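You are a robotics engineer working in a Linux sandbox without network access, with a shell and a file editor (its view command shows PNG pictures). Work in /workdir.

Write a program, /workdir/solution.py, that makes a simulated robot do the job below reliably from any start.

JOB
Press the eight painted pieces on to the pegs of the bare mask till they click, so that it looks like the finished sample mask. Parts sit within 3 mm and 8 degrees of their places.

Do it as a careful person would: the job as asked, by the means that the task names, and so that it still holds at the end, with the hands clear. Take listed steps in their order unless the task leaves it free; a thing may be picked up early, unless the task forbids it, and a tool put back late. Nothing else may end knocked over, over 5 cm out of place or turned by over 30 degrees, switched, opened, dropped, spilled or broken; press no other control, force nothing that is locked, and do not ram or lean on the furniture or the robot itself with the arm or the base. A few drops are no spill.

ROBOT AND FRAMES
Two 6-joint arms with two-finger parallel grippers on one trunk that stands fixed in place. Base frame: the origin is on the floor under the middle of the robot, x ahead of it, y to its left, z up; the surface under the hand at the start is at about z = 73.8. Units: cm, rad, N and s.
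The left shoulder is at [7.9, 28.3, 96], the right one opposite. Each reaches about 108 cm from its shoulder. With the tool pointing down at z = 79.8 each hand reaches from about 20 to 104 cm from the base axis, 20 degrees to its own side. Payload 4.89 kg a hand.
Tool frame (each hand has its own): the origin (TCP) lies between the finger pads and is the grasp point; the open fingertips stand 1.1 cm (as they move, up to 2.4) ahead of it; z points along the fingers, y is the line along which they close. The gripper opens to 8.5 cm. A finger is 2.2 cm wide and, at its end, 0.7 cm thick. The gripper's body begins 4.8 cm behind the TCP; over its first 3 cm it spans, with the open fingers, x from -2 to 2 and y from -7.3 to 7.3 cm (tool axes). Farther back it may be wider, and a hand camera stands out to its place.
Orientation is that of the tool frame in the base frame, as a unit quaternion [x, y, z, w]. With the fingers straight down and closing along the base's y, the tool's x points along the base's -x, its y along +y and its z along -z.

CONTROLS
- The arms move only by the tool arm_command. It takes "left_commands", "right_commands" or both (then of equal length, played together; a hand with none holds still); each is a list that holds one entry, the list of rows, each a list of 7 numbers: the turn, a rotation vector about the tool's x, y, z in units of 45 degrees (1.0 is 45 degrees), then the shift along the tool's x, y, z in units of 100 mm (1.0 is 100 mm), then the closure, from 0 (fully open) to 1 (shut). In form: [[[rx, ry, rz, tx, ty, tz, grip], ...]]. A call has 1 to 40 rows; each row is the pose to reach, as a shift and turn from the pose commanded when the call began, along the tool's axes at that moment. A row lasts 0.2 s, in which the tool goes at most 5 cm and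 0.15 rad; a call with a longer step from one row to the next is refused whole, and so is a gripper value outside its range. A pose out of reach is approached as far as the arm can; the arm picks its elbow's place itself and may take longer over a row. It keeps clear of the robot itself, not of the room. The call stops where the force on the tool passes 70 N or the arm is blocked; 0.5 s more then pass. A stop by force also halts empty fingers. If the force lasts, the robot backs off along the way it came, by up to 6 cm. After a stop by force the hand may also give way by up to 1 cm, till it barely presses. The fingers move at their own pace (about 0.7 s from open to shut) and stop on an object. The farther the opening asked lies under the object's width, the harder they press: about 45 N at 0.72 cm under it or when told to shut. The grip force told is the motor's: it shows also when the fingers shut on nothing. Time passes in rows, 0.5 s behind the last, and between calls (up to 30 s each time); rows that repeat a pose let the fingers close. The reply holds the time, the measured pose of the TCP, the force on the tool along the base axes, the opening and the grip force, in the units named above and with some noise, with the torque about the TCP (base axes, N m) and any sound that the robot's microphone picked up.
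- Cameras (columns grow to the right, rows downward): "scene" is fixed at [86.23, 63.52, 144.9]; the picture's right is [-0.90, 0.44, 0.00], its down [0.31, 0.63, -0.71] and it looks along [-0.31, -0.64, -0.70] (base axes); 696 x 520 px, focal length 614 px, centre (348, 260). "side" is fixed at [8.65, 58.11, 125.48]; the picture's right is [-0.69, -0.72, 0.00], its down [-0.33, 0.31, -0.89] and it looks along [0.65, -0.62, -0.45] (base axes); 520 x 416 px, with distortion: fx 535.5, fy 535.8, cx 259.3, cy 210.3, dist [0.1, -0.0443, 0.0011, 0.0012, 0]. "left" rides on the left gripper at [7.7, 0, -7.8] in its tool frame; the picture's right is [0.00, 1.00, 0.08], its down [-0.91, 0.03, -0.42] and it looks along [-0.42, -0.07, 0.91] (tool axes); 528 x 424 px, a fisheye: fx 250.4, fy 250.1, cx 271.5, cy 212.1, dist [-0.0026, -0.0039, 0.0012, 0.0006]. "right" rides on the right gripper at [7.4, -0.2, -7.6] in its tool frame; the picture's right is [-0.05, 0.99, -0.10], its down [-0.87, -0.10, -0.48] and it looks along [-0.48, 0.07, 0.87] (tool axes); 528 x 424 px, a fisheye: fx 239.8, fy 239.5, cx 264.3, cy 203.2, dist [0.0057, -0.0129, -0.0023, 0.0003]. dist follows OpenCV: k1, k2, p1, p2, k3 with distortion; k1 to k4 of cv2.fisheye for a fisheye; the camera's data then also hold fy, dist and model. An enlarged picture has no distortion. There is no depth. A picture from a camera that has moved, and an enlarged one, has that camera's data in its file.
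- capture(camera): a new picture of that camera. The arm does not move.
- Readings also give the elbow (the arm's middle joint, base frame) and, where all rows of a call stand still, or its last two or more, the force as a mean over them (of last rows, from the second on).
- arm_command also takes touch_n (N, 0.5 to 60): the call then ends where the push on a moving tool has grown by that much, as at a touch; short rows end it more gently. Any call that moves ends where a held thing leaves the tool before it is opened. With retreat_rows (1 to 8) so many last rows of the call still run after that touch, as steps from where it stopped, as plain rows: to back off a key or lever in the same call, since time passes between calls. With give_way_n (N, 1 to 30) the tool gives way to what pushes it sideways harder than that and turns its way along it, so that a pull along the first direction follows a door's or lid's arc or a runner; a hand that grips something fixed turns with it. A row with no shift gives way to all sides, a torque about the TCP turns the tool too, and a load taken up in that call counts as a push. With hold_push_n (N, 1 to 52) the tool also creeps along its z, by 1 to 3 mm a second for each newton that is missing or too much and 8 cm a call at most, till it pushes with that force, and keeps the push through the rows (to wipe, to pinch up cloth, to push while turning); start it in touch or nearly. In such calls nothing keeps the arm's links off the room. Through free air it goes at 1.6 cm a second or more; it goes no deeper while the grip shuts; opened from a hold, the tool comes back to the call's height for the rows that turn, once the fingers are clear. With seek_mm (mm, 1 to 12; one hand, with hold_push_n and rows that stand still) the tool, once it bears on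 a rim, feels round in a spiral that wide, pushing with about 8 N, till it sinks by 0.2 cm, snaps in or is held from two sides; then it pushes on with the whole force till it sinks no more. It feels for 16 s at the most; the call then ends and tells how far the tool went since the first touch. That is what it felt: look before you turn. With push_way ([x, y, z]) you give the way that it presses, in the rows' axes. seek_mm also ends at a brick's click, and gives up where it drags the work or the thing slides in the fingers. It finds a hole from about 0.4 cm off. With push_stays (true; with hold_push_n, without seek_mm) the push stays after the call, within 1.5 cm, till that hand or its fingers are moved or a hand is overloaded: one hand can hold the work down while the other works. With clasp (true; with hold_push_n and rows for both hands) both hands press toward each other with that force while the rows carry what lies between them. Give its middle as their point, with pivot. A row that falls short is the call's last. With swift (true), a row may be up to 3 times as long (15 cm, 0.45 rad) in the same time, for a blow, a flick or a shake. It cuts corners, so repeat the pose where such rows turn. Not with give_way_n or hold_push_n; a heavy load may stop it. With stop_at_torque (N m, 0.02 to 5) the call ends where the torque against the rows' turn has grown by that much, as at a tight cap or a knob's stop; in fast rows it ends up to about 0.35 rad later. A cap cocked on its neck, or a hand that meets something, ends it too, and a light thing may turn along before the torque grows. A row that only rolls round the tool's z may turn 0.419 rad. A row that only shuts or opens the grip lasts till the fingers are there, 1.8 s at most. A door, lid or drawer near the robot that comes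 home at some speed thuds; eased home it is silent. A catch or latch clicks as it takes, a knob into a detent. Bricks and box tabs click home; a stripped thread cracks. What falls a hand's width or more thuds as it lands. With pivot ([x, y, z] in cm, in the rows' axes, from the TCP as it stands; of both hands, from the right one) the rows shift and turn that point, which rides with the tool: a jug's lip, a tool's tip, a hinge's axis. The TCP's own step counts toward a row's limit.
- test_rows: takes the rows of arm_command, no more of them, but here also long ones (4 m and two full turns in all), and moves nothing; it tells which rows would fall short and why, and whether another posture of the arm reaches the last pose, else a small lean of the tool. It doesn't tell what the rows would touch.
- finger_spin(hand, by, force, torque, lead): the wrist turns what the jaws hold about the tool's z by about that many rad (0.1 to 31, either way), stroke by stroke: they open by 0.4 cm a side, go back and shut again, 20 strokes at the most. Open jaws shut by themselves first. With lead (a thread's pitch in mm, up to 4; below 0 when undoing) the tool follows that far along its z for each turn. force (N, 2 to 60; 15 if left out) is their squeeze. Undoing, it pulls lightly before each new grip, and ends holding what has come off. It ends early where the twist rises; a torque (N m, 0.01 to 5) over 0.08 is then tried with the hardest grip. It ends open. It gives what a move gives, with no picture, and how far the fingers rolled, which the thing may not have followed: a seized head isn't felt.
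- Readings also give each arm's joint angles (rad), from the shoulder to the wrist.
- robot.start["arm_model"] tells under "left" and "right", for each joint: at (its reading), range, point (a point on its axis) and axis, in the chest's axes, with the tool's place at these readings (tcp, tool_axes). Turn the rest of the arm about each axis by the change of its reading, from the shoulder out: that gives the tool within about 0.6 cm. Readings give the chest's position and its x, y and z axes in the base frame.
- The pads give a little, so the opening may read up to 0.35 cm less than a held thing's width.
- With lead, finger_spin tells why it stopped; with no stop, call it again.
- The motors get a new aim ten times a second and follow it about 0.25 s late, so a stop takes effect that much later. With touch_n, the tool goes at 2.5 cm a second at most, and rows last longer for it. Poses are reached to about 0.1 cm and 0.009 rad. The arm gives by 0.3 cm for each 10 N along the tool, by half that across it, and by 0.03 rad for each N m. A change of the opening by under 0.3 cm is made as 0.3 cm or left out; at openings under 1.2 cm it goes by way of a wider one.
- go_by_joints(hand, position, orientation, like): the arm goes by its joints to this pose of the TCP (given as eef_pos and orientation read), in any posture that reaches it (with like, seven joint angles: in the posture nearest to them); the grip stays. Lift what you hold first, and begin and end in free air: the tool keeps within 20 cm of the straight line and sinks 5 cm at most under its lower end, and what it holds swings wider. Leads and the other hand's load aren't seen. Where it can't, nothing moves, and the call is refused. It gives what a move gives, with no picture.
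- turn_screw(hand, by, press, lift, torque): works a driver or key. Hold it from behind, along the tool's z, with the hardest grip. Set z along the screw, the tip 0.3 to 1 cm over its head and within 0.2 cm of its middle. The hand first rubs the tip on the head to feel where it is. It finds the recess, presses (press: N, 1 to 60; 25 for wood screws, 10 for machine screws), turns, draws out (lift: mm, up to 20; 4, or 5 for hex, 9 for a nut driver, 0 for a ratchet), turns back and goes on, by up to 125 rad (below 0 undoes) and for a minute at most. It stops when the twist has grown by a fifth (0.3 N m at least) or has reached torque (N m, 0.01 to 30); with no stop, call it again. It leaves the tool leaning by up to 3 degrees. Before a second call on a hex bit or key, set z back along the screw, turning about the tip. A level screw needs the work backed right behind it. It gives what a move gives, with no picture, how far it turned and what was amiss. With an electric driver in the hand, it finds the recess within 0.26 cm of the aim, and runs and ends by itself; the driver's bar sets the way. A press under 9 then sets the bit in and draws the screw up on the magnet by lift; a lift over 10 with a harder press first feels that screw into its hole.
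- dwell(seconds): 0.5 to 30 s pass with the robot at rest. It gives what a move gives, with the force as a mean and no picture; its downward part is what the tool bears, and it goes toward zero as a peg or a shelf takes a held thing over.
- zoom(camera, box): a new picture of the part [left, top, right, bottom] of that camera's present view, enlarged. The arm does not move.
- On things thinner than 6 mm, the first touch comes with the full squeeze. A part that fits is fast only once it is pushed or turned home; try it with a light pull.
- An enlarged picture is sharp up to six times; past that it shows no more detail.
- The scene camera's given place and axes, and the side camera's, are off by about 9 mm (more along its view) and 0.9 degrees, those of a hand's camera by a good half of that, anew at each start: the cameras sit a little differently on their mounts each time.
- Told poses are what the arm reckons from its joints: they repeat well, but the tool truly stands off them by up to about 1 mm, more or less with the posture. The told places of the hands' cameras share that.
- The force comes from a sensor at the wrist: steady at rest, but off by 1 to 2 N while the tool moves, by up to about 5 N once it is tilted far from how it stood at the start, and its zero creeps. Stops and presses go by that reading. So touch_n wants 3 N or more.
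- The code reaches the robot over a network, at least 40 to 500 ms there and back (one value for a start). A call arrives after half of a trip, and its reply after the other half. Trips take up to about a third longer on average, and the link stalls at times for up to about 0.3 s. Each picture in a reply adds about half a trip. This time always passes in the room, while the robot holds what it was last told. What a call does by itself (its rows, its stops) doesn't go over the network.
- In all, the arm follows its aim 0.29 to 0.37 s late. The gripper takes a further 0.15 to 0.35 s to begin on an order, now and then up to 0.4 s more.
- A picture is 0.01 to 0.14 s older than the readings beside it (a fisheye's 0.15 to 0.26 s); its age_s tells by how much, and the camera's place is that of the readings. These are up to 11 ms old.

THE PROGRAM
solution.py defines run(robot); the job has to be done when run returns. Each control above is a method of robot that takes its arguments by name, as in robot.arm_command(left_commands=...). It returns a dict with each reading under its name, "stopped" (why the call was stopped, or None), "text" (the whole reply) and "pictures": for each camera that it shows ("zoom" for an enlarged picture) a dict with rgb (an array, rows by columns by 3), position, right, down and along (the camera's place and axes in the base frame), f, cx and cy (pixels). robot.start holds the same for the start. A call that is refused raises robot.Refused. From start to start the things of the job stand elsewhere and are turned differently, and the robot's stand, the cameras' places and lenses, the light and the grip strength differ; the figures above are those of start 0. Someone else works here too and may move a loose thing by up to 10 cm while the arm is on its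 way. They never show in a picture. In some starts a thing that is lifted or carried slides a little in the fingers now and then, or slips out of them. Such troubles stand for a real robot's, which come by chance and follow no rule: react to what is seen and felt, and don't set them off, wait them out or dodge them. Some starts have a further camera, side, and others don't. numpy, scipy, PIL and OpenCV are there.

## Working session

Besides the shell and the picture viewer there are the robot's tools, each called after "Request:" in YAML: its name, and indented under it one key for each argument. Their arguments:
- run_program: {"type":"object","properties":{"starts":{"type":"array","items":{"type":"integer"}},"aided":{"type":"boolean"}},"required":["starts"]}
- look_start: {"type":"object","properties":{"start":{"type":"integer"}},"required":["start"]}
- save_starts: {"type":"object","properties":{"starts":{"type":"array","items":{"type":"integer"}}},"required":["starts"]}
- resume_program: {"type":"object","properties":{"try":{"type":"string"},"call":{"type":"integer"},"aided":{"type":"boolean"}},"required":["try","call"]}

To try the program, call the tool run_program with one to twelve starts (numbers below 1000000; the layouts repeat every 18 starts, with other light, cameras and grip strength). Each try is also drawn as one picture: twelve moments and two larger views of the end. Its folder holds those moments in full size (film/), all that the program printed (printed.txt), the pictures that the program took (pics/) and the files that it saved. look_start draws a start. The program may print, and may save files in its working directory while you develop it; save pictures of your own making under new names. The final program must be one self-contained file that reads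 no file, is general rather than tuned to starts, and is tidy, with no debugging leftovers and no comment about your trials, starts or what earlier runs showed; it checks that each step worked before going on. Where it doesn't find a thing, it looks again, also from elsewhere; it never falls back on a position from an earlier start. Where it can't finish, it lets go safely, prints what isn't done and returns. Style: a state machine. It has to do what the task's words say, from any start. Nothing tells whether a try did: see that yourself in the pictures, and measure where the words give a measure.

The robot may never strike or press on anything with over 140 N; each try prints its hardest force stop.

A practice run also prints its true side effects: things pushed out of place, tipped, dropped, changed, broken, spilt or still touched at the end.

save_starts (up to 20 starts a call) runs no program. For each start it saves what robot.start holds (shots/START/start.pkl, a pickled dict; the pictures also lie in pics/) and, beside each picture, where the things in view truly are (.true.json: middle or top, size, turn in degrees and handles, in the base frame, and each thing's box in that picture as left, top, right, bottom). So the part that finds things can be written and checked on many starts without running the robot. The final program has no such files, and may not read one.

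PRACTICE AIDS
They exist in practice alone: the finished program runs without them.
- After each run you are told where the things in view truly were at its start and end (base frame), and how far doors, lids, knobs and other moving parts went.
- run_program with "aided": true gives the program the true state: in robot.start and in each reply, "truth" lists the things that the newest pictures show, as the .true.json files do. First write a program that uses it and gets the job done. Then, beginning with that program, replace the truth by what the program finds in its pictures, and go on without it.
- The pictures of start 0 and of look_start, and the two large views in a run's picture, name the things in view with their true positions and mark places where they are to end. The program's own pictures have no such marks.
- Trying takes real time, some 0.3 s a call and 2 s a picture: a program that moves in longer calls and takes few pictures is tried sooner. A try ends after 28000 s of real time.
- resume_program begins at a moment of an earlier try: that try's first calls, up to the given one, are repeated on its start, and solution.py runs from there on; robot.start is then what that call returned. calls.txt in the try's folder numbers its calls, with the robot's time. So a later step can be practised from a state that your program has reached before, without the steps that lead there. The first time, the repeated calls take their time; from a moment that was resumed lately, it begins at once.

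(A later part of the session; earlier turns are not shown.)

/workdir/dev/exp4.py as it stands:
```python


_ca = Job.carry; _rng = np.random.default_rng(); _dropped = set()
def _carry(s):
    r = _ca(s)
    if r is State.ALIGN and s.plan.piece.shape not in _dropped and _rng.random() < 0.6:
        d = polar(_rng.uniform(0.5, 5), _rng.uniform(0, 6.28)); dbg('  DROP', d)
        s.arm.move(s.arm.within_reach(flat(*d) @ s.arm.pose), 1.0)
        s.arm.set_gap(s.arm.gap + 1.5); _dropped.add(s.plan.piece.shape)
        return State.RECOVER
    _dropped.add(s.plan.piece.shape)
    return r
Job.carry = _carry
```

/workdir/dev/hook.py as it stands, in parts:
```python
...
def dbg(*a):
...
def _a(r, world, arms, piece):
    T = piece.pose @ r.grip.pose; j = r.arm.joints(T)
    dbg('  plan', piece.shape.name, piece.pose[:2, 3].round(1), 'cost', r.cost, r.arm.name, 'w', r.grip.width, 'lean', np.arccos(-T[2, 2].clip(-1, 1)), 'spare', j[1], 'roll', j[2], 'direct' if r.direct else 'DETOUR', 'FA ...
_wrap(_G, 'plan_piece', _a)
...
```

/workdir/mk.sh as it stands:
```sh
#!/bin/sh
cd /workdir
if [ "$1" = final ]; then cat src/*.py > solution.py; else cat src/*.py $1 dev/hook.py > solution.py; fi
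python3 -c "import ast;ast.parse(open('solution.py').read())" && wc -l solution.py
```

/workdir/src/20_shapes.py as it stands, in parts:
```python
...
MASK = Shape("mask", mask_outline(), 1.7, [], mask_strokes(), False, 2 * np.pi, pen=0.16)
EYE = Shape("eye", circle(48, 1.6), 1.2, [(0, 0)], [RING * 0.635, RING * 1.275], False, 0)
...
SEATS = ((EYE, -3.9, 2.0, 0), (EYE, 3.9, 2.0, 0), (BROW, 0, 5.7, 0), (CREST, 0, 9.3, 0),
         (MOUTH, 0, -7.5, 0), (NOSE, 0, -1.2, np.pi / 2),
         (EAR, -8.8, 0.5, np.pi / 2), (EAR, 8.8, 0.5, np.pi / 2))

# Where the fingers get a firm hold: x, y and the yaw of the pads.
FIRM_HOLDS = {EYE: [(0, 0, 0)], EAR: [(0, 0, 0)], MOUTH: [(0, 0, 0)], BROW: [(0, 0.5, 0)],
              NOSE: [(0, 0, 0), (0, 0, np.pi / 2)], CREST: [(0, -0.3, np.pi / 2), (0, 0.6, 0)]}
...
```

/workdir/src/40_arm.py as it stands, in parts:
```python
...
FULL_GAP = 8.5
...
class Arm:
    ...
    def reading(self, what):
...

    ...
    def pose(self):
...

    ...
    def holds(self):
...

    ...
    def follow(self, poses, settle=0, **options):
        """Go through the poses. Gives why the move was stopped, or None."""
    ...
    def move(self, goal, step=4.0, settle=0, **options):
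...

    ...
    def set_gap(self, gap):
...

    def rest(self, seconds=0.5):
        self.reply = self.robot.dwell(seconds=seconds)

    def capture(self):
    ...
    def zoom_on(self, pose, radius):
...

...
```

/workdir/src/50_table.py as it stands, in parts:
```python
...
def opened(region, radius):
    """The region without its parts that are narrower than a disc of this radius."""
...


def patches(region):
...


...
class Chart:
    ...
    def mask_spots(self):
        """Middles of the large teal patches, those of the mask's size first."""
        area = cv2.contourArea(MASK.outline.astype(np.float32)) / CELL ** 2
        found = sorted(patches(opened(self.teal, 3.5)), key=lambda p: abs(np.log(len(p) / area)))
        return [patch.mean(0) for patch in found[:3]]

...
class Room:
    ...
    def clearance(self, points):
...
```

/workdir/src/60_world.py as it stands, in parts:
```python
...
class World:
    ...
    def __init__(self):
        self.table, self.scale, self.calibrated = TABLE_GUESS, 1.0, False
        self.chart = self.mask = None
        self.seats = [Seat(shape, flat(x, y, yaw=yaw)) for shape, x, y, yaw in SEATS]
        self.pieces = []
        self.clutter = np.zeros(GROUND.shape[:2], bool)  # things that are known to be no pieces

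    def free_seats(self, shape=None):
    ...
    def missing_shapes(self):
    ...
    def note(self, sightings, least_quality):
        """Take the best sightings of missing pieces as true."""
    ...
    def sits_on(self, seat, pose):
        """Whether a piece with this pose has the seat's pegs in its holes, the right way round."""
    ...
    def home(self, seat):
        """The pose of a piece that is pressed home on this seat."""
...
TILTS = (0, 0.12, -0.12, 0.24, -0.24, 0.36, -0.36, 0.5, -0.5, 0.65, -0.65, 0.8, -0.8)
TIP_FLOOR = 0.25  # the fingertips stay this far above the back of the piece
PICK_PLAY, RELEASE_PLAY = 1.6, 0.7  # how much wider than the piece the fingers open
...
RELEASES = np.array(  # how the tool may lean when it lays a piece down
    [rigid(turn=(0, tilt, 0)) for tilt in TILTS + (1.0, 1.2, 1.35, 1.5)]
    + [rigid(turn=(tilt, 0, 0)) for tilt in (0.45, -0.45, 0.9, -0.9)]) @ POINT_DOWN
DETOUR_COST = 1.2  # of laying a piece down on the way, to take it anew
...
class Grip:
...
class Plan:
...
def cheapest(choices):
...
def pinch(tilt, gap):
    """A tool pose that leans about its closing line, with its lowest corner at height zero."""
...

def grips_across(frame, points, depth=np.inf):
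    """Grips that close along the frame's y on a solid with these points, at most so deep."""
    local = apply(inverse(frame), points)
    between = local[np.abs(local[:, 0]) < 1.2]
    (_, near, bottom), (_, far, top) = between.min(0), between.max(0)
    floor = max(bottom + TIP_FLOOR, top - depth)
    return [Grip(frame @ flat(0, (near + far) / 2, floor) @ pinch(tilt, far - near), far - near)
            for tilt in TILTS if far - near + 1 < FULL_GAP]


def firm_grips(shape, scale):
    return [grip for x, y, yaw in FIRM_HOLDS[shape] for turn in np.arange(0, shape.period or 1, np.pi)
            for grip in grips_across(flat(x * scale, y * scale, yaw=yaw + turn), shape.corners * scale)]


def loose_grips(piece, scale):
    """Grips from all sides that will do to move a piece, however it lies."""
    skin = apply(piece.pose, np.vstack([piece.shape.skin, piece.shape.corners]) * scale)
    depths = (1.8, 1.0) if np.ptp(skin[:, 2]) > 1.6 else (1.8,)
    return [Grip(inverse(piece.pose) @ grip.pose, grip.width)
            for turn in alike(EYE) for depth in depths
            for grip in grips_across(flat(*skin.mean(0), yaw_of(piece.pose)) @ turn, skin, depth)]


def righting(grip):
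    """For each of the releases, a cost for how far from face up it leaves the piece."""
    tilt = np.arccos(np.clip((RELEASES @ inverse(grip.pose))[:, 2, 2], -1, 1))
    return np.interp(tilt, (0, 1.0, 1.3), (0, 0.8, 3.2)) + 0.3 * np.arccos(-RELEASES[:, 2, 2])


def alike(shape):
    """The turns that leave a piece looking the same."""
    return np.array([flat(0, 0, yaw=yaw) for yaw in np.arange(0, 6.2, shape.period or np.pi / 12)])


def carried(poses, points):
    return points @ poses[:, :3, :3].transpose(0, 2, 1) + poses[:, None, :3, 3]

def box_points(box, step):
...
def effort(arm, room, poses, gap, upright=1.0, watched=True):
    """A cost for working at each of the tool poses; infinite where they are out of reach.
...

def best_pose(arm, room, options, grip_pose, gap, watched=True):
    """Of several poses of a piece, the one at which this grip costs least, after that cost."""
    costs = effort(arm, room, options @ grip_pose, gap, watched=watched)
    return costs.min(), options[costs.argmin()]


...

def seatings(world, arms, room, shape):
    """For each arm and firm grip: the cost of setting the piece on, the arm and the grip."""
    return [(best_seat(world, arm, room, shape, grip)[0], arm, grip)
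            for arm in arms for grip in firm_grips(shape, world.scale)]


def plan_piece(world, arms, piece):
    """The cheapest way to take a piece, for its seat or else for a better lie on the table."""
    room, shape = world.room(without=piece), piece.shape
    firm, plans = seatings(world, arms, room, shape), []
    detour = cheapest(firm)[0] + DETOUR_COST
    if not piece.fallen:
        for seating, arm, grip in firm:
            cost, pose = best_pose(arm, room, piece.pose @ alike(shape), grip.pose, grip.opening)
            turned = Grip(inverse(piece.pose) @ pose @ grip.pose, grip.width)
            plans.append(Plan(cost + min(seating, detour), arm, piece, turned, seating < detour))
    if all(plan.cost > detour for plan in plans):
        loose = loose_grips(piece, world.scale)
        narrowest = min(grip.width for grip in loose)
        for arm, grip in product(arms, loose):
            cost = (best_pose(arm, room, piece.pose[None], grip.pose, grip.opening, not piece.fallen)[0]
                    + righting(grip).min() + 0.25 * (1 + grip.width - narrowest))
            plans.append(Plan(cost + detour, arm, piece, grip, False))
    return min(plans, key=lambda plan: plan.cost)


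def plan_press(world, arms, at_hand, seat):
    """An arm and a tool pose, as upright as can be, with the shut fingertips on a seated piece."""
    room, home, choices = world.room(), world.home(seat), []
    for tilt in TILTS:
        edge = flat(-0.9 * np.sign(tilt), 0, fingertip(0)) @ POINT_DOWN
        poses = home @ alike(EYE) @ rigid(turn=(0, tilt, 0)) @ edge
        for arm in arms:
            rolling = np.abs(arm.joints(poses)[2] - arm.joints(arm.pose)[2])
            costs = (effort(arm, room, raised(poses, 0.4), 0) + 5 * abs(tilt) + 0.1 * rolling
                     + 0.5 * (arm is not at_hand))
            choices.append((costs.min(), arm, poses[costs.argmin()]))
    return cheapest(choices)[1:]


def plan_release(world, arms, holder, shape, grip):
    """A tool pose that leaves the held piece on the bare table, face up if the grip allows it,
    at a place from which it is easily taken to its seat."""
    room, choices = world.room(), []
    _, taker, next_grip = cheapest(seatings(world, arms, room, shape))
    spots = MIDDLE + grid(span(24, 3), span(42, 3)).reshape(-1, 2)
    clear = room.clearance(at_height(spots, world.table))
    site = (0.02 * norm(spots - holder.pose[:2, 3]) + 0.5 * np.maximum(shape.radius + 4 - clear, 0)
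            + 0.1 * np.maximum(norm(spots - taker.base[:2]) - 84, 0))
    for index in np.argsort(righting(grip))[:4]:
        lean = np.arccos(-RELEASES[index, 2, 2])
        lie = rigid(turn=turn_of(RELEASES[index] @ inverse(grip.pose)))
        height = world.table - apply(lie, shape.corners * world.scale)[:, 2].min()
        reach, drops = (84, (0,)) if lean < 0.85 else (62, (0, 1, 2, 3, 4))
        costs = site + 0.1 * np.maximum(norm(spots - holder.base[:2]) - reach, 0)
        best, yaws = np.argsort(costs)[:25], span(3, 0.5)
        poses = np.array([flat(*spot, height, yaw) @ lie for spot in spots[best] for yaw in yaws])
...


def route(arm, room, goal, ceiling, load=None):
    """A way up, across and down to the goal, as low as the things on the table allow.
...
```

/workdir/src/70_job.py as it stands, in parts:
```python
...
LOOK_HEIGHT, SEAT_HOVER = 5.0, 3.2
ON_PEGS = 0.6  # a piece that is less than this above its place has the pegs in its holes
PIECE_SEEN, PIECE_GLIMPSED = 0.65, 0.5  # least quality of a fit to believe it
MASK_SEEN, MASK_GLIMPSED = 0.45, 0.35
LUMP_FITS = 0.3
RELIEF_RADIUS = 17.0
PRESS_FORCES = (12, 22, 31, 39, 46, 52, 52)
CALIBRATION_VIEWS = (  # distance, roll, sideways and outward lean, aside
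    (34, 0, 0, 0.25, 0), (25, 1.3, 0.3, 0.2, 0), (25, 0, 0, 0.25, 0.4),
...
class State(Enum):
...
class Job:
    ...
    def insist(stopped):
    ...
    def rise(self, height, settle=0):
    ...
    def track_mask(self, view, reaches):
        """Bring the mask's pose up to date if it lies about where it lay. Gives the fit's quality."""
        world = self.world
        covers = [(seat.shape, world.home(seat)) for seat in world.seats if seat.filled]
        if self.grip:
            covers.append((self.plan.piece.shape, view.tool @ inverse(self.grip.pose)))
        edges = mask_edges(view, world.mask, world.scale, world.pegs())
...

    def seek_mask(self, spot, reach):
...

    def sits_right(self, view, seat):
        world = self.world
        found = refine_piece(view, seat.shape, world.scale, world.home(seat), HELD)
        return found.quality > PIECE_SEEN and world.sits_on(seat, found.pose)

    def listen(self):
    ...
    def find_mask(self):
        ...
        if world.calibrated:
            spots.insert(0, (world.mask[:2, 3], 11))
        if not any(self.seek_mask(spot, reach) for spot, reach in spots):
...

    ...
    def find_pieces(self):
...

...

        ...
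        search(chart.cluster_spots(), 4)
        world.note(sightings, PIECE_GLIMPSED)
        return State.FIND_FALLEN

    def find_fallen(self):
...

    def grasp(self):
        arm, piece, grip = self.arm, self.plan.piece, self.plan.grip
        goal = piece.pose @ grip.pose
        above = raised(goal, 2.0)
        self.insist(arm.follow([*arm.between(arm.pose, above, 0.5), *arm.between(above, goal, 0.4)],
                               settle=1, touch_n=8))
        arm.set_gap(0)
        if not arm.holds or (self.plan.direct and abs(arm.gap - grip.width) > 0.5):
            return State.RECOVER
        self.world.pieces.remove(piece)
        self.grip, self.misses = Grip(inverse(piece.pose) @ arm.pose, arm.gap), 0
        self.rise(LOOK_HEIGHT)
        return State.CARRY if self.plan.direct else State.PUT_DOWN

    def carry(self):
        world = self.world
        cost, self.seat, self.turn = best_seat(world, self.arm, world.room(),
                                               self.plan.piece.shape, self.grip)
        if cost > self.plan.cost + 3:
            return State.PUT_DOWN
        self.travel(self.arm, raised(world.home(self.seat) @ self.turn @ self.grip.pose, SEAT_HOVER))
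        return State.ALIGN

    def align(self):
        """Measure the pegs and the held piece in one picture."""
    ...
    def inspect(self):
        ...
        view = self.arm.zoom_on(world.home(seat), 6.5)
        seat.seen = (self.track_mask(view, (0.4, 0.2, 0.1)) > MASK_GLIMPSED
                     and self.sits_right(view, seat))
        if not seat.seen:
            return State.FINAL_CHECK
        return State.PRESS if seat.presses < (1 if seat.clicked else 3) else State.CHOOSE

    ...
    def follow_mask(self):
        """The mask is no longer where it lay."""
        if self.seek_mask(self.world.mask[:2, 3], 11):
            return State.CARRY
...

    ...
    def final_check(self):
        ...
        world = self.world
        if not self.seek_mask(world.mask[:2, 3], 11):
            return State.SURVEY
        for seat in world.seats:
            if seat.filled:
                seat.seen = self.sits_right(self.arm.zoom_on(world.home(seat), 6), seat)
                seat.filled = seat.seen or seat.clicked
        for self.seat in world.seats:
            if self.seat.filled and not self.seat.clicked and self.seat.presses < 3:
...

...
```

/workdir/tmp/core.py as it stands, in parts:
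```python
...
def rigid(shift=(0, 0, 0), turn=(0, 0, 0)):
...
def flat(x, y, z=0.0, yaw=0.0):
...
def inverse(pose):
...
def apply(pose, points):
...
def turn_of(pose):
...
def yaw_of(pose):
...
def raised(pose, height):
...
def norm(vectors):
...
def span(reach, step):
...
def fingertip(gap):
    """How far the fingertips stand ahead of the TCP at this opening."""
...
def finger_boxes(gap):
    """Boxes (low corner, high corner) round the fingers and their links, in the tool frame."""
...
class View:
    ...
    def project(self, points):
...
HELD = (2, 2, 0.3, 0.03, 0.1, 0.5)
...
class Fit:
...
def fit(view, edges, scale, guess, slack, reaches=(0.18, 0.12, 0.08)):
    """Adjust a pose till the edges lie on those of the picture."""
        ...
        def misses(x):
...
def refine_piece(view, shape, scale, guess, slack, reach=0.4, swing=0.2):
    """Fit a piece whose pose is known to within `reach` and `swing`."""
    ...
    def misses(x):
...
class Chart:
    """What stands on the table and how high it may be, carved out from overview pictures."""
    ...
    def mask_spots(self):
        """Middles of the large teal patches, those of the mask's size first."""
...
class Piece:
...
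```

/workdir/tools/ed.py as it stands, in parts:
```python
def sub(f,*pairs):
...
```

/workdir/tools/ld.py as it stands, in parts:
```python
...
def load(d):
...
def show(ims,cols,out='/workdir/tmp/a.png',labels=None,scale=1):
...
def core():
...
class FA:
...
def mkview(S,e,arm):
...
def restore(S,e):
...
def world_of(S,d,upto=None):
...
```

```bash
cd /workdir && cp -r src tmp/src_021 && python3 - <<'E'
import sys; sys.path.insert(0,'tools')
from ed import *
sub('20_shapes.py',('''# Where the fingers get a firm hold''','''# The mask is told by the part of its face that no piece covers.
MASK.body = MASK.body[np.all(
    [shape.depth((MASK.body - (x, y)) @ flat(0, 0, yaw=yaw)[:2, :2]) < -0.4
     for shape, x, y, yaw in SEATS], axis=0)]

# Where the fingers get a firm hold'''))
sub('50_table.py',('''        found = sorted(patches(opened(self.teal, 3.5)), key=lambda p: abs(np.log(len(p) / area)))
''','''        whole = ndimage.binary_fill_holes(~opened(~self.teal, 1.5))
        found = sorted(patches(opened(whole, 3.5)), key=lambda p: abs(np.log(len(p) / area)))
'''))
sub('60_world.py',('''        self.pieces = []
        self.clutter''','''        self.pieces, self.failed_grips = [], []
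        self.clutter'''))
between('60_world.py','def grips_across','def alike','''def grips_across(frame, points, depth=np.inf):
    """Tool poses that close along the frame's y on a solid with these points, at most so deep,
    and the solid's width there."""
    local = apply(inverse(frame), points)
    between = local[np.abs(local[:, 0]) < 1.2]
    (_, near, bottom), (_, far, top) = between.min(0), between.max(0)
    foot = frame @ flat(0, (near + far) / 2, max(bottom + TIP_FLOOR, top - depth))
    return np.array([foot @ pinch(tilt, far - near) for tilt in TILTS]), far - near


def firm_grips(shape, scale):
    for (x, y, yaw), turn in product(FIRM_HOLDS[shape], np.arange(0, shape.period or 1, np.pi)):
        frame = flat(x * scale, y * scale, yaw=yaw + turn)
        poses, width = grips_across(frame, shape.corners * scale)
        yield from (Grip(pose, width) for pose in poses)


def loose_grips(piece, scale):
    """Grips from all sides that will do to move a piece, however it lies: groups of tool poses
    in the piece's frame, each with its width and a cost for how poorly it holds."""
    skin = apply(piece.pose, np.vstack([piece.shape.skin, piece.shape.corners]) * scale)
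    middle, groups = flat(*skin.mean(0), yaw_of(piece.pose)), []
    for turn, aside, depth in product(alike(EYE), (0, 0.7, -0.7), (1.8, 0.8)):
        poses, width = grips_across(middle @ turn @ flat(aside, 0), skin, depth)
        groups.append((inverse(piece.pose) @ poses, width, 0.3 * abs(aside) + 0.2 / depth))
    narrowest = min(width for _, width, _ in groups)
    return [(poses, width, cost + 0.25 * (width - narrowest + 0.5))
            for poses, width, cost in groups if width + 1 < FULL_GAP]


def righting(grip_poses):
    """For each grip and each of the releases, a cost for how far from face up the piece ends."""
    tilt = np.arccos(np.clip(grip_poses[..., 2, :3] @ RELEASES[:, 2, :3].T, -1, 1))
    return np.interp(tilt, (0, 1.0, 1.3), (0, 0.8, 3.2)) + 0.3 * np.arccos(-RELEASES[:, 2, 2])


''')
between('60_world.py','def best_pose','def seatings','''def picking(world, arm, room, poses, width, watched):
    """A cost for taking a thing of this width at each of the tool poses. Nothing else
    should come between the fingers, and a grip that has failed is rather not repeated."""
    gap, tip = min(width + PICK_PLAY, FULL_GAP), fingertip(width)
    jaws = box_points(((-1.1, -gap / 2, tip - 0.8), (1.1, gap / 2, tip)), 0.4)
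    cost = (effort(arm, room, poses, gap, watched=watched)
            + 10 * np.clip(0.2 - room.clearance(carried(poses, jaws)).min(1), 0, 0.3))
    for failed in world.failed_grips:
        offset = inverse(failed) @ poses
        cost += 1.5 * ((norm(offset[:, :3, 3]) < 1.5) & (np.abs(offset[:, 1, 1]) > 0.93))
    return cost


def best_seat(world, arm, room, shape, grip):
    """The cost, the seat and the turn on it that suit a grip best."""
    options = list(product(world.free_seats(shape), alike(shape)))
    poses = np.array([world.home(seat) @ turn for seat, turn in options]) @ grip.pose
    costs = effort(arm, room, poses, grip.width + RELEASE_PLAY)
    return costs.min(), *options[costs.argmin()]


''')
between('60_world.py','def plan_piece','def plan_press','''def plan_piece(world, arms, piece):
    """The cheapest way to take a piece, for its seat or else for a better lie on the table."""
    room, shape = world.room(without=piece), piece.shape
    firm, plans = seatings(world, arms, room, shape), []
    detour = cheapest(firm)[0] + DETOUR_COST

    def consider(arm, poses, width, afterwards, direct):
        costs = picking(world, arm, room, piece.pose @ poses, width, not piece.fallen) + afterwards
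        plans.append(Plan(costs.min(), arm, piece, Grip(poses[costs.argmin()], width), direct))

    if not piece.fallen:
        for cost, arm, grip in firm:
            consider(arm, alike(shape) @ grip.pose, grip.width, min(cost, detour), cost < detour)
    if all(plan.cost > detour for plan in plans):
        for arm, (poses, width, cost) in product(arms, loose_grips(piece, world.scale)):
            consider(arm, poses, width, cost + righting(poses).min(1) + detour, False)
    return min(plans, key=lambda plan: plan.cost)


''')
between('60_world.py','    for index in np.argsort(righting(grip))','def route','''    misses = righting(grip.pose)
    for index in np.argsort(misses)[:4]:
        lean = np.arccos(-RELEASES[index, 2, 2])
        lie = rigid(turn=turn_of(RELEASES[index] @ inverse(grip.pose)))
        height = world.table - apply(lie, shape.corners * world.scale)[:, 2].min()
        reach, drops = (84, (0,)) if lean < 0.85 else (62, (0, 1, 2, 3, 4))
        costs = site + 0.1 * np.maximum(norm(spots - holder.base[:2]) - reach, 0) + misses[index]
        best, yaws = np.argsort(costs)[:25], span(3, 0.5)
        poses = np.array([flat(*spot, height, yaw) @ lie for spot in spots[best] for yaw in yaws])
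        lying = np.array([world.lying(shape, pose[:2, 3], yaw_of(pose)) for pose in poses])
        retaking = [effort(taker, room, lying @ turn @ next_grip.pose, next_grip.opening)
                    for turn in alike(shape)[::1 if shape.period else 6]]
        costs = np.repeat(costs[best], len(yaws)) + np.min(retaking, axis=0, initial=2)
        for drop in drops:
            tools = raised(poses, drop) @ grip.pose
            total = costs + effort(holder, room, tools, grip.opening, upright=0, watched=False)
            choices.append((total.min() + 0.15 * drop, tools[total.argmin()]))
    return cheapest(choices)[1]


''')
sub('40_arm.py',('''    def rest(self, seconds=0.5):
        self.reply = self.robot.dwell(seconds=seconds)
''','''    def rest(self):
        self.reply = self.robot.dwell(seconds=0.5)

    def weigh(self):
        self.follow([self.pose], settle=4)
        return -self.reading("mean force")[2]
'''))
between('70_job.py','    def grasp(self):','    def carry(self):','''    def grasp(self):
        """Shut the fingers on the piece; its width and its weight tell that they hold it alone."""
        arm, world, piece, grip = self.arm, self.world, self.plan.piece, self.plan.grip
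        goal = piece.pose @ grip.pose
        above, tare = raised(goal, 2.0), arm.weigh() if piece.fallen else None
        world.failed_grips.append(goal)  # till it has proved good
        self.insist(arm.follow([*arm.between(arm.pose, above, 0.5), *arm.between(above, goal, 0.4)],
                               settle=1, touch_n=8))
        arm.set_gap(0)
        held, excess = Grip(inverse(piece.pose) @ arm.pose, arm.gap), arm.gap - grip.width
        if not arm.holds or excess > 0.3 or (self.plan.direct and excess < -0.5):
            return State.RECOVER
        if piece.fallen:
            self.rise(2.0)
            if arm.weigh() - tare > TOO_HEAVY:
                arm.move(goal, 0.3, touch_n=5)
                return State.RECOVER
        world.failed_grips.pop()
        world.pieces.remove(piece)
        self.grip, self.misses = held, 0
        self.rise(LOOK_HEIGHT)
        return State.CARRY if self.plan.direct else State.PUT_DOWN

''')
sub('70_job.py',('''RELIEF_RADIUS = 17.0
''','''RELIEF_RADIUS = 17.0
TOO_HEAVY = 1.2  # for a piece by itself
'''),
('''        world.note(sightings, PIECE_GLIMPSED)
        return State.FIND_FALLEN
''','''        world.note(sightings, PIECE_GLIMPSED)
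        return State.FIND_FALLEN if world.missing_shapes() else State.CHOOSE
'''),
('''        world = self.world
        spots = [self.last_handled] if''','''        world = self.world
        if not self.seek_mask(world.mask[:2, 3], MASK_STRAY):
            return State.SURVEY
        spots = [self.last_handled] if'''),
('spots.insert(0, (world.mask[:2, 3], 11))','spots.insert(0, (world.mask[:2, 3], MASK_STRAY))'),
('if self.seek_mask(self.world.mask[:2, 3], 11):','if self.seek_mask(self.world.mask[:2, 3], MASK_STRAY):'),
('''        if not self.seek_mask(world.mask[:2, 3], 11):
            return State.SURVEY
        for seat in world.seats:
            if seat.filled:
                seat.seen = self.sits_right(self.arm.zoom_on(world.home(seat), 6), seat)
                seat.filled = seat.seen or seat.clicked
''','''        if not self.seek_mask(world.mask[:2, 3], MASK_STRAY):
            return State.SURVEY
        for seat in world.seats:
            if seat.filled:
                quality = self.examine(self.arm.zoom_on(world.home(seat), 6), seat)
                seat.clicked = seat.clicked and quality > PIECE_GONE
                seat.filled = seat.seen or seat.clicked
'''),
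('''    def sits_right(self, view, seat):
        world = self.world
        found = refine_piece(view, seat.shape, world.scale, world.home(seat), HELD)
        return found.quality > PIECE_SEEN and world.sits_on(seat, found.pose)
''','''    def examine(self, view, seat):
        """Note whether a seat's piece is seen in its place. Gives the quality of its fit."""
        world = self.world
        found = refine_piece(view, seat.shape, world.scale, world.home(seat), HELD)
        seat.seen = found.quality > PIECE_SEEN and world.sits_on(seat, found.pose)
        return found.quality
'''),
('''        seat.seen = (self.track_mask(view, (0.4, 0.2, 0.1)) > MASK_GLIMPSED
                     and self.sits_right(view, seat))
        if not seat.seen:
''','''        tracked = self.track_mask(view, (0.4, 0.2, 0.1)) > MASK_GLIMPSED
        self.examine(view, seat)
        if not (tracked and seat.seen):
'''),
('''PIECE_SEEN, PIECE_GLIMPSED = 0.65, 0.5  # least quality of a fit to believe it
MASK_SEEN, MASK_GLIMPSED = 0.45, 0.35
''','''PIECE_SEEN, PIECE_GLIMPSED, PIECE_GONE = 0.65, 0.5, 0.3  # bounds for the quality of a fit
MASK_SEEN, MASK_GLIMPSED = 0.45, 0.35
MASK_STRAY = 11.0  # how far from its last place the mask is sought
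'''))
sub('/workdir/dev/hook.py',('righting(r.grip).min()','righting(r.grip.pose).min()'))
E
./mk.sh && python3 - <<'E'
import re,glob
out={}
for d in sorted(glob.glob('/workdir/runs/020*')+glob.glob('/workdir/runs/01[13]*')):
    t=open(d+'/dbg.txt').read()
    w=None
    for b in re.split(r'^== ',t,flags=re.M):
        if b.startswith('CHOOSE'):
            m=re.findall(r'plan (\w+) .*cost (\S+) \w+ w (\S+) lean (\S+).*(direct|DETOUR)',b); w=min(m,key=lambda x:float(x[1])) if m else None
        if b.startswith('GRASP') and w and w[4]=='direct':
            g=re.findall(r'F \[.*?, .*?, (.*?)\] gap (\S+)',b)
            if len(g)>2: out.setdefault((d[14:17],w[0]),[]).append(round(float(g[1][1])-float(w[2]),2))
for k,v in sorted(out.items()): print(k,min(v),max(v),end='; ')
E
cat dev/t_plan.py
```

```text
1811 solution.py
('011', 'brow') -0.03 0.05; ('011', 'crest') -0.13 -0.06; ('011', 'ear') -0.04 -0.01; ('011', 'eye') -0.11 -0.01; ('011', 'mouth') -0.05 -0.01; ('011', 'nose') -0.09 -0.02; ('013', 'brow') -0.03 0.05; ('013', 'crest') -0.09 -0.03; ('013', 'ear') -0.04 0.01; ('013', 'eye') -0.08 0.0; ('013', 'mouth') -0.03 0.03; ('013', 'nose') -0.06 0.0; ('020', 'brow') -0.03 0.06; ('020', 'crest') -0.09 -0.07; ('020', 'ear') -0.02 0.02; ('020', 'eye') -0.08 -0.0; ('020', 'mouth') -0.02 0.0; ('020', 'nose') -0.05 0.02; import sys,time; sys.path.insert(0,'/workdir/tools')
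from ld import *
S=core(); ims=[]
for d in sys.argv[1:]:
    w,arms,D=world_of(S,d); pl=[]
    for p in w.pieces:
        t0=time.time(); r=S.plan_piece(w,arms,p); T=p.pose@r.grip.pose; j=r.arm.joints(T)
        if r.cost>.9:
            print(d,p.shape.name,p.pose[:2,3].round(0),'cost %.2f'%r.cost,r.arm.name,'w %.1f lean %.2f spare %.1f roll %.1f'%(r.grip.width,np.arccos(-T[2,2].clip(-1,1)),j[1],j[2]),r.direct,'t %.1f'%(time.time()-t0)); pl.append((r.arm,T,r.grip.width+1.6))
    ims.append(draw(S,w,pl))
show(ims,2 if len(ims)<5 else 3)
```

```bash
cd /workdir && cat > tmp/t3.py <<'E'
import sys,time; sys.path.insert(0,'/workdir/tools')
from ld import *
import os
S=core(); ims=[]
for d,k in (('020_start12',222),('020_start25',224)):
    w0,arms,D=world_of(S,d); L=D['log']; J,v=restore(S,L[k]); w=J.world; w.chart=w0.chart
    n,pose=L[k+1]['st']['piece']; p=S.Piece(getattr(S,n.upper()),pose,1,True); w.pieces=[p]
    t0=time.time(); r=S.plan_piece(w,arms,p); T=p.pose@r.grip.pose
    print(d,n,'cost %.2f w %.2f t %.1f'%(r.cost,r.grip.width,time.time()-t0),'lean',np.arccos(-T[2,2].clip(-1,1)))
    im=v.rgb.copy()
    for g in (r.grip.width,r.grip.opening):
      for b in S.finger_boxes(g)[0::4]:
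        c=np.array(np.meshgrid(*zip(*b))).reshape(3,-1).T; cv2.polylines(im,[cv2.convexHull(v.project(S.apply(T,c)).astype(np.int32))],True,(255,255,255),1)
    ims.append(im)
show(ims,2)
for d in sorted(glob.glob('runs/01[13]*')+glob.glob('runs/020*')):
    d=os.path.basename(d); L=load(d)['log']
    sv=[x for x in L if x['state']=='survey']; out=[]
    for part in ([sv[:8],sv[-8:]] if len(sv)>8 else [sv]):
        i=[j for j,x in enumerate(L) if x is part[-1]][0]; nx=[x for x in L[i:] if x['state'] in('approach','find_pieces','find_mask') and x['st']['scale']!=1][0]
        V=[mkview(S,x,FA(x['tag'][1])) for x in part]
        out.append((sum(nx['st']['filled']),[round(float(np.linalg.norm(s-nx['st']['mask'][:2,3])),1) for s in S.Chart(V,73.8).mask_spots()]))
    print(d[9:],out,end=' ; ')
E
python3 tmp/t3.py
```

```text
020_start12 ear cost 2.69 w 5.21 t 0.6 lean 0.11999999999999908
020_start25 mouth cost 1.89 w 2.83 t 0.6 lean 3.332000937312528e-08
1 [(0, [0.8, 62.5]), (5, [0.8, 62.6, 39.3])] ; 2 [(0, [0.6, 56.3, 58.1])] ; 3 [(0, [0.4, 59.4, 45.8]), (7, [0.6, 59.4, 47.5])] ; 4 [(0, [1.3, 61.8, 56.7]), (3, [1.2, 61.7, 56.7])] ; 5 [(0, [0.8, 64.5]), (7, [0.8, 64.5])] ; 6 [(0, [1.3, 37.9, 64.3])] ; 7 [(0, [1.9, 64.8, 39.9])] ; 8 [(0, [0.6, 57.4, 52.0])] ; 11 [(0, [1.3, 65.8, 64.3]), (2, [1.4, 65.8, 64.4])] ; 12 [(0, [0.5, 50.4, 74.0]), (0, [0.5, 73.7, 51.2])] ; 13 [(0, [66.8, 0.8, 59.9]), (6, [0.6, 59.2])] ; 14 [(0, [0.3])] ; 15 [(0, [0.2, 61.8]), (3, [0.3, 61.7])] ; 16 [(0, [0.8, 68.9, 67.9])] ; 17 [(0, [0.7, 39.8, 48.7])] ; 18 [(0, [0.9, 41.0, 65.9]), (1, [0.9, 41.0, 65.9])] ; 12 [(0, [0.5, 50.3, 74.1]), (7, [1.0, 56.2, 84.2])] ; 17 [(0, [0.7, 39.8, 48.7]), (7, [0.7, 40.6])] ; 20 [(0, [0.4, 56.4, 54.9]), (5, [0.4, 56.4, 55.0])] ; 25 [(0, [2.2, 42.1, 66.3]), (4, [2.6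, 41.7, 66.4])] ; 
```

View /workdir/tmp/a.png

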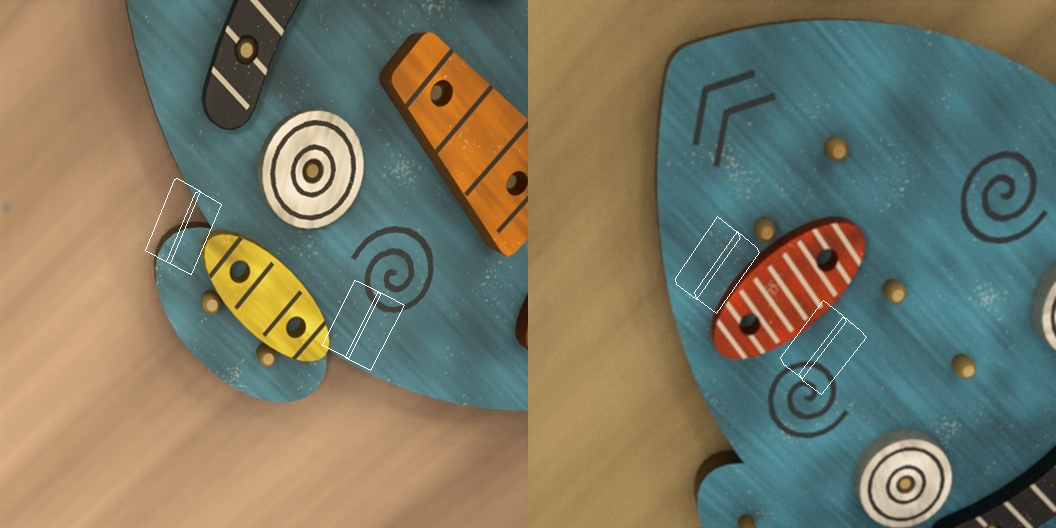

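```bash
cd /workdir && ./mk.sh dev/exp4.py
```

```text
1824 solution.py
```

Request:
run_program:
  starts: [26,27,28,37]

```text
start 26: the program ran to its end; ended at 1422 s after 756 calls; force stops 0; side effects: none; picture: runs/022_start26/film.png
truly, at the start (base frame, cm): bare mask middle [65.9, 1.0, 74.5], turned 102.0 degrees; mask nose middle [90.2, -6.9, 74.0], turned -57.0 degrees; mask eye middle [88.5, -16.5, 73.7], turned 169.0 degrees; mask eye middle [105.7, 14.4, 73.7], turned 90.0 degrees; mask brow middle [82.3, -7.8, 73.7], turned -100.0 degrees; mask mouth middle [76.5, 20.4, 73.7], turned 119.0 degrees; mask ear middle [88.6, 9.6, 73.7], turned -45.0 degrees; mask ear middle [72.0, -22.1, 73.7], turned -128.0 degrees; mask crest middle [56.1, -23.3, 73.7], turned 35.0 degrees; brown paint bottle middle [83.0, 38.5, 78.0], turned -151.0 degrees; green tag middle [57.9, -50.1, 74.9], turned 1.0 degrees; glue bottle middle [84.0, -37.6, 81.8], turned -67.0 degrees
truly, at the end (base frame, cm): bare mask middle [63.9, 4.0, 74.5], turned 124.0 degrees; mask nose middle [64.9, 4.7, 75.8], turned 124.0 degrees; mask eye middle [64.4, -0.6, 75.5], turned -83.0 degrees; mask eye middle [59.8, 6.2, 75.5], turned -115.0 degrees; mask brow middle [58.9, 0.6, 75.5], turned 124.0 degrees; mask mouth middle [70.4, 8.4, 75.5], turned 124.0 degrees; mask ear middle [58.2, 11.4, 75.5], turned 123.0 degrees; mask ear middle [68.6, -4.0, 75.5], turned -56.0 degrees; mask crest middle [55.2, -1.8, 75.5], turned 124.0 degrees; green tag middle [57.9, -50.1, 74.9], turned 1.0 degrees; orange tag middle [58.1, -58.7, 74.9], turned 1.0 degrees; drying board middle [64.9, -54.2, 74.0], turned -89.0 degrees; ink cube middle [62.2, 61.2,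 74.0], turned -161.0 degrees
All eight pieces are pressed home.

start 27: the program ran to its end; ended at 1289 s after 686 calls; force stops 2, the hardest at 70 N; side effects: mask face is still touched; mask eye1 is still touched; mask brow is still touched; picture: runs/022_start27/film.png
truly, at the start (base frame, cm): bare mask middle [69.5, 6.2, 74.8], turned 105.0 degrees; mask nose middle [74.4, -11.7, 74.2], turned -71.0 degrees; mask eye middle [89.6, -12.7, 73.9], turned 10.0 degrees; mask eye middle [63.0, 33.2, 73.9], turned 122.0 degrees; mask brow middle [77.8, 31.4, 73.9], turned -28.0 degrees; mask mouth middle [92.6, -25.2, 73.9], turned -7.0 degrees; mask ear middle [58.3, 23.5, 73.9], turned -80.0 degrees; mask ear middle [69.2, -18.6, 73.9], turned 167.0 degrees; mask crest middle [41.1, 30.0, 73.9], turned 150.0 degrees; brown paint bottle middle [44.1, 48.7, 78.2], turned -29.0 degrees; glue bottle middle [81.8, 50.6, 82.0], turned -65.0 degrees; washi tape middle [44.7, 69.6, 74.3], turned -50.0 degrees; ink cube middle [37.4, 65.5, 74.2], turned 131.0 degrees
truly, at the end (base frame, cm): bare mask middle [41.3, 51.3, 106.2], turned -146.0 degrees; mask nose middle [74.4, -11.7, 74.2], turned -71.0 degrees; mask eye middle [45.8, 51.9, 107.2], turned -170.0 degrees; mask eye middle [39.1, 47.3, 107.2], turned -135.0 degrees; mask brow middle [41.1, 46.0, 107.2], turned -155.0 degrees; mask mouth middle [92.6, -25.2, 73.9], turned -7.0 degrees; mask ear middle [58.3, 23.5, 73.9], turned -80.0 degrees; mask ear middle [69.2, -18.6, 73.9], turned 167.0 degrees; mask crest middle [41.1, 30.0, 73.9], turned 150.0 degrees; brown paint bottle middle [44.1, 48.7, 78.2], turned -29.0 degrees; ink cube middle [37.4, 65.5, 74.2], turned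 131.0 degrees; washi tape middle [44.7, 69.6, 74.3], turned -50.0 degrees; green tag middle [68.7, -42.1, 75.1], turned 37.0 degrees
grasp was cut short: stopped in row 2 (left hand): the held thing left the tool; the commanded pose is now the measured one
Not done: brow (not fitted), crest (not fitted), mouth (not fitted), nose (not fitted), ear (not fitted), ear (not fitted)

start 28: the program ran to its end; ended at 1750 s after 953 calls; force stops 1, the hardest at 70 N; side effects: none; picture: runs/022_start28/film.png
truly, at the start (base frame, cm): bare mask middle [79.0, -10.7, 75.7], turned -86.0 degrees; mask nose middle [75.1, 8.6, 75.1], turned 174.0 degrees; mask eye middle [67.5, 8.9, 74.8], turned -48.0 degrees; mask eye middle [69.4, -28.5, 74.8], turned -131.0 degrees; mask brow middle [73.4, -41.5, 74.8], turned -133.0 degrees; mask mouth middle [69.6, 16.1, 74.8], turned 49.0 degrees; mask ear middle [87.0, 10.6, 74.8], turned -74.0 degrees; mask ear middle [51.1, -22.4, 74.8], turned -144.0 degrees; mask crest middle [88.4, -27.8, 74.8], turned 126.0 degrees; green tag middle [65.8, -53.2, 76.0], turned -13.0 degrees; orange tag middle [64.0, -61.2, 76.0], turned -13.0 degrees; drying board middle [71.3, -58.6, 75.1], turned -103.0 degrees; red tag middle [78.5, -56.0, 76.0], turned -13.0 degrees; thumb nut middle [54.9, -68.1, 74.9], turned -92.0 degrees; blue tag middle [76.7, -64.0, 76.0], turned 167.0 degrees
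truly, at the end (base frame, cm): bare mask middle [77.2, -13.2, 75.7], turned -40.0 degrees; mask nose middle [76.4, -14.1, 76.9], turned -40.0 degrees; mask eye middle [75.6, -9.1, 76.6], turned -14.0 degrees; mask eye middle [81.6, -14.2, 76.6], turned -96.0 degrees; mask brow middle [81.0, -8.8, 76.6], turned -40.0 degrees; mask mouth middle [72.3, -19.0, 76.6], turned 140.0 degrees; mask ear middle [70.8, -7.1, 76.6], turned -40.0 degrees; mask ear middle [84.3, -18.6, 76.6], turned -40.0 degrees; mask crest middle [83.7, -5.7, 76.6], turned -40.0 degrees; green tag middle [65.8, -53.2, 76.0], turned -13.0 degrees; ink cube middle [64.2, 55.1, 75.2], turned -148.0 degrees; orange tag middle [64.0, -61.2, 76.0], turned -13.0 degrees; thumb nut middle [54.9, -68.1, 74.9], turned -92.0 degrees
truly, parts that move: kit box right lid wing turns from 90 (shut) to 0 (open) degrees: 0 at the start, 0 to 0 on the way, 0 at the end; kit box right back ear turns from 90 (shut) to 0 (open) degrees: 0 at the start, 0 to 0 on the way, 0 at the end; kit box right front ear turns from 90 (shut) to 0 (open) degrees: -0 at the start, -0 to -0 on the way, -0 at the end; kit box right side turns from 90 (shut) to 0 (open) degrees: 0 at the start, 0 to 0 on the way, 0 at the end
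grasp was cut short: stopped in row 2 (left hand): the held thing left the tool; the commanded pose is now the measured one
grasp was cut short: stopped in row 2 (right hand): the held thing left the tool; the commanded pose is now the measured one
grasp was cut short: stopped in row 2 (right hand): the held thing left the tool; the commanded pose is now the measured one
All eight pieces are pressed home.

start 37: the program ran to its end; ended at 1354 s after 772 calls; force stops 1, the hardest at 70 N; side effects: mask face is still touched; mask brow is still touched; picture: runs/022_start37/film.png
truly, at the start (base frame, cm): bare mask middle [84.4, -2.2, 74.8], turned -117.0 degrees; mask nose middle [84.3, 17.4, 74.3], turned -45.0 degrees; mask eye middle [71.4, 23.2, 74.0], turned 163.0 degrees; mask eye middle [60.9, 20.0, 74.0], turned 88.0 degrees; mask brow middle [95.5, -30.5, 74.0], turned -17.0 degrees; mask mouth middle [74.8, 20.1, 74.0], turned 44.0 degrees; mask ear middle [53.8, -18.3, 74.0], turned 104.0 degrees; mask ear middle [74.1, -32.4, 74.0], turned 42.0 degrees; mask crest middle [77.0, -23.9, 74.0], turned -81.0 degrees; green tag middle [67.6, -40.4, 75.3], turned -29.0 degrees; orange tag middle [63.5, -47.9, 75.3], turned -29.0 degrees; drying board middle [71.4, -47.4, 74.3], turned -119.0 degrees; red tag middle [79.4, -47.0, 75.3], turned -29.0 degrees; blue tag middle [75.3, -54.4, 75.3], turned 151.0 degrees; thumb nut middle [57.5, -58.9, 74.1], turned -114.0 degrees; brown paint bottle middle [65.5, -11.2, 78.4], turned 149.0 degrees
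truly, at the end (base frame, cm): bare mask middle [43.9, -39.5, 106.4], turned -176.0 degrees; mask nose middle [84.3, 17.4, 74.3], turned -45.0 degrees; mask eye middle [40.4, -41.7, 107.5], turned 166.0 degrees; mask eye middle [47.8, -41.2, 107.0], turned 47.0 degrees; mask brow middle [42.5, -45.5, 107.4], turned -168.0 degrees; mask mouth middle [74.8, 20.1, 74.0], turned 44.0 degrees; mask ear middle [53.8, -18.3, 74.0], turned 104.0 degrees; mask ear middle [74.1, -32.4, 74.0], turned 42.0 degrees; mask crest middle [77.0, -23.9, 74.0], turned -81.0 degrees; orange tag middle [63.5, -47.9, 75.3], turned -29.0 degrees; thumb nut middle [57.5, -58.9, 74.1], turned -114.0 degrees; green tag middle [67.6, -40.4, 75.3], turned -29.0 degrees; ink cube middle [62.4, 64.3, 74.4], turned 106.0 degrees
truly, parts that move: kit box right lid wing turns from 90 (shut) to 0 (open) degrees: 0 at the start, 0 to 0 on the way, 0 at the end; kit box right back ear turns from 90 (shut) to 0 (open) degrees: 0 at the start, 0 to 0 on the way, 0 at the end; kit box right front ear turns from 90 (shut) to 0 (open) degrees: -0 at the start, -0 to -0 on the way, -0 at the end; kit box right side turns from 90 (shut) to 0 (open) degrees: 0 at the start, 0 to 0 on the way, 0 at the end
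Not done: brow (not fitted), crest (not fitted), mouth (not fitted), nose (not fitted), ear (not fitted), ear (not fitted)
```

```bash
cd /workdir && ./mk.sh final && python3 tools/rep.py s 22
```

```text
1751 solution.py
022_start37 SmKf EY:gcRSmf EY:gD EY:+ EY:+ BR:gcRSmf BR:gRSmf BR:gRSmf BR:gRSmf BR:gRSmf BR:gRSmf BR:g. [('0.949', '73.358', '0.135')] snap 22 22 ['93'] 
022_start27 SmKf EY:gcRSmf EY:gD EY:+ EY:+ BR:gcRSmf BR:gRSmf BR:gRSmf BR:gRSmf BR:gD BR:gRSmf BR:gRSmf BR:g. [('1.043', '73.221', '0.098')] snap 46 46 ['89'] 
022_start26 SmKf EY:gcRSmf EY:gD EY:+ BR:gcRSmf BR:gD BR:+ CR:Smf CR:+ MO:+ NO:gcRSmf NO:gD NO:gD NO:+ EA:gcRSmf EA:gD EA:+ EA:+ EY:+ F. [('1.057', '73.077', '0.112')] snap 22 12 22 22 22 31 46 12 ['86'] 
022_start28 SmKf EY:+ EY:+ BR:gcRSmf BR:gRSmf BR:gRSmf BR:gRSmf BR:gD BR:+ CR:+ MO:gcRSmf MO:gRSmf MO:gD MO:+ NO:gcRSmf NO:gD NO:gD NO:gD NO:+ EA:gcRSmf EA:gD EA:+ EA:+ F. [('1.014', '74.114', '0.117')] snap 46 39 22 12 22 31 12 22 ['104'] 
```

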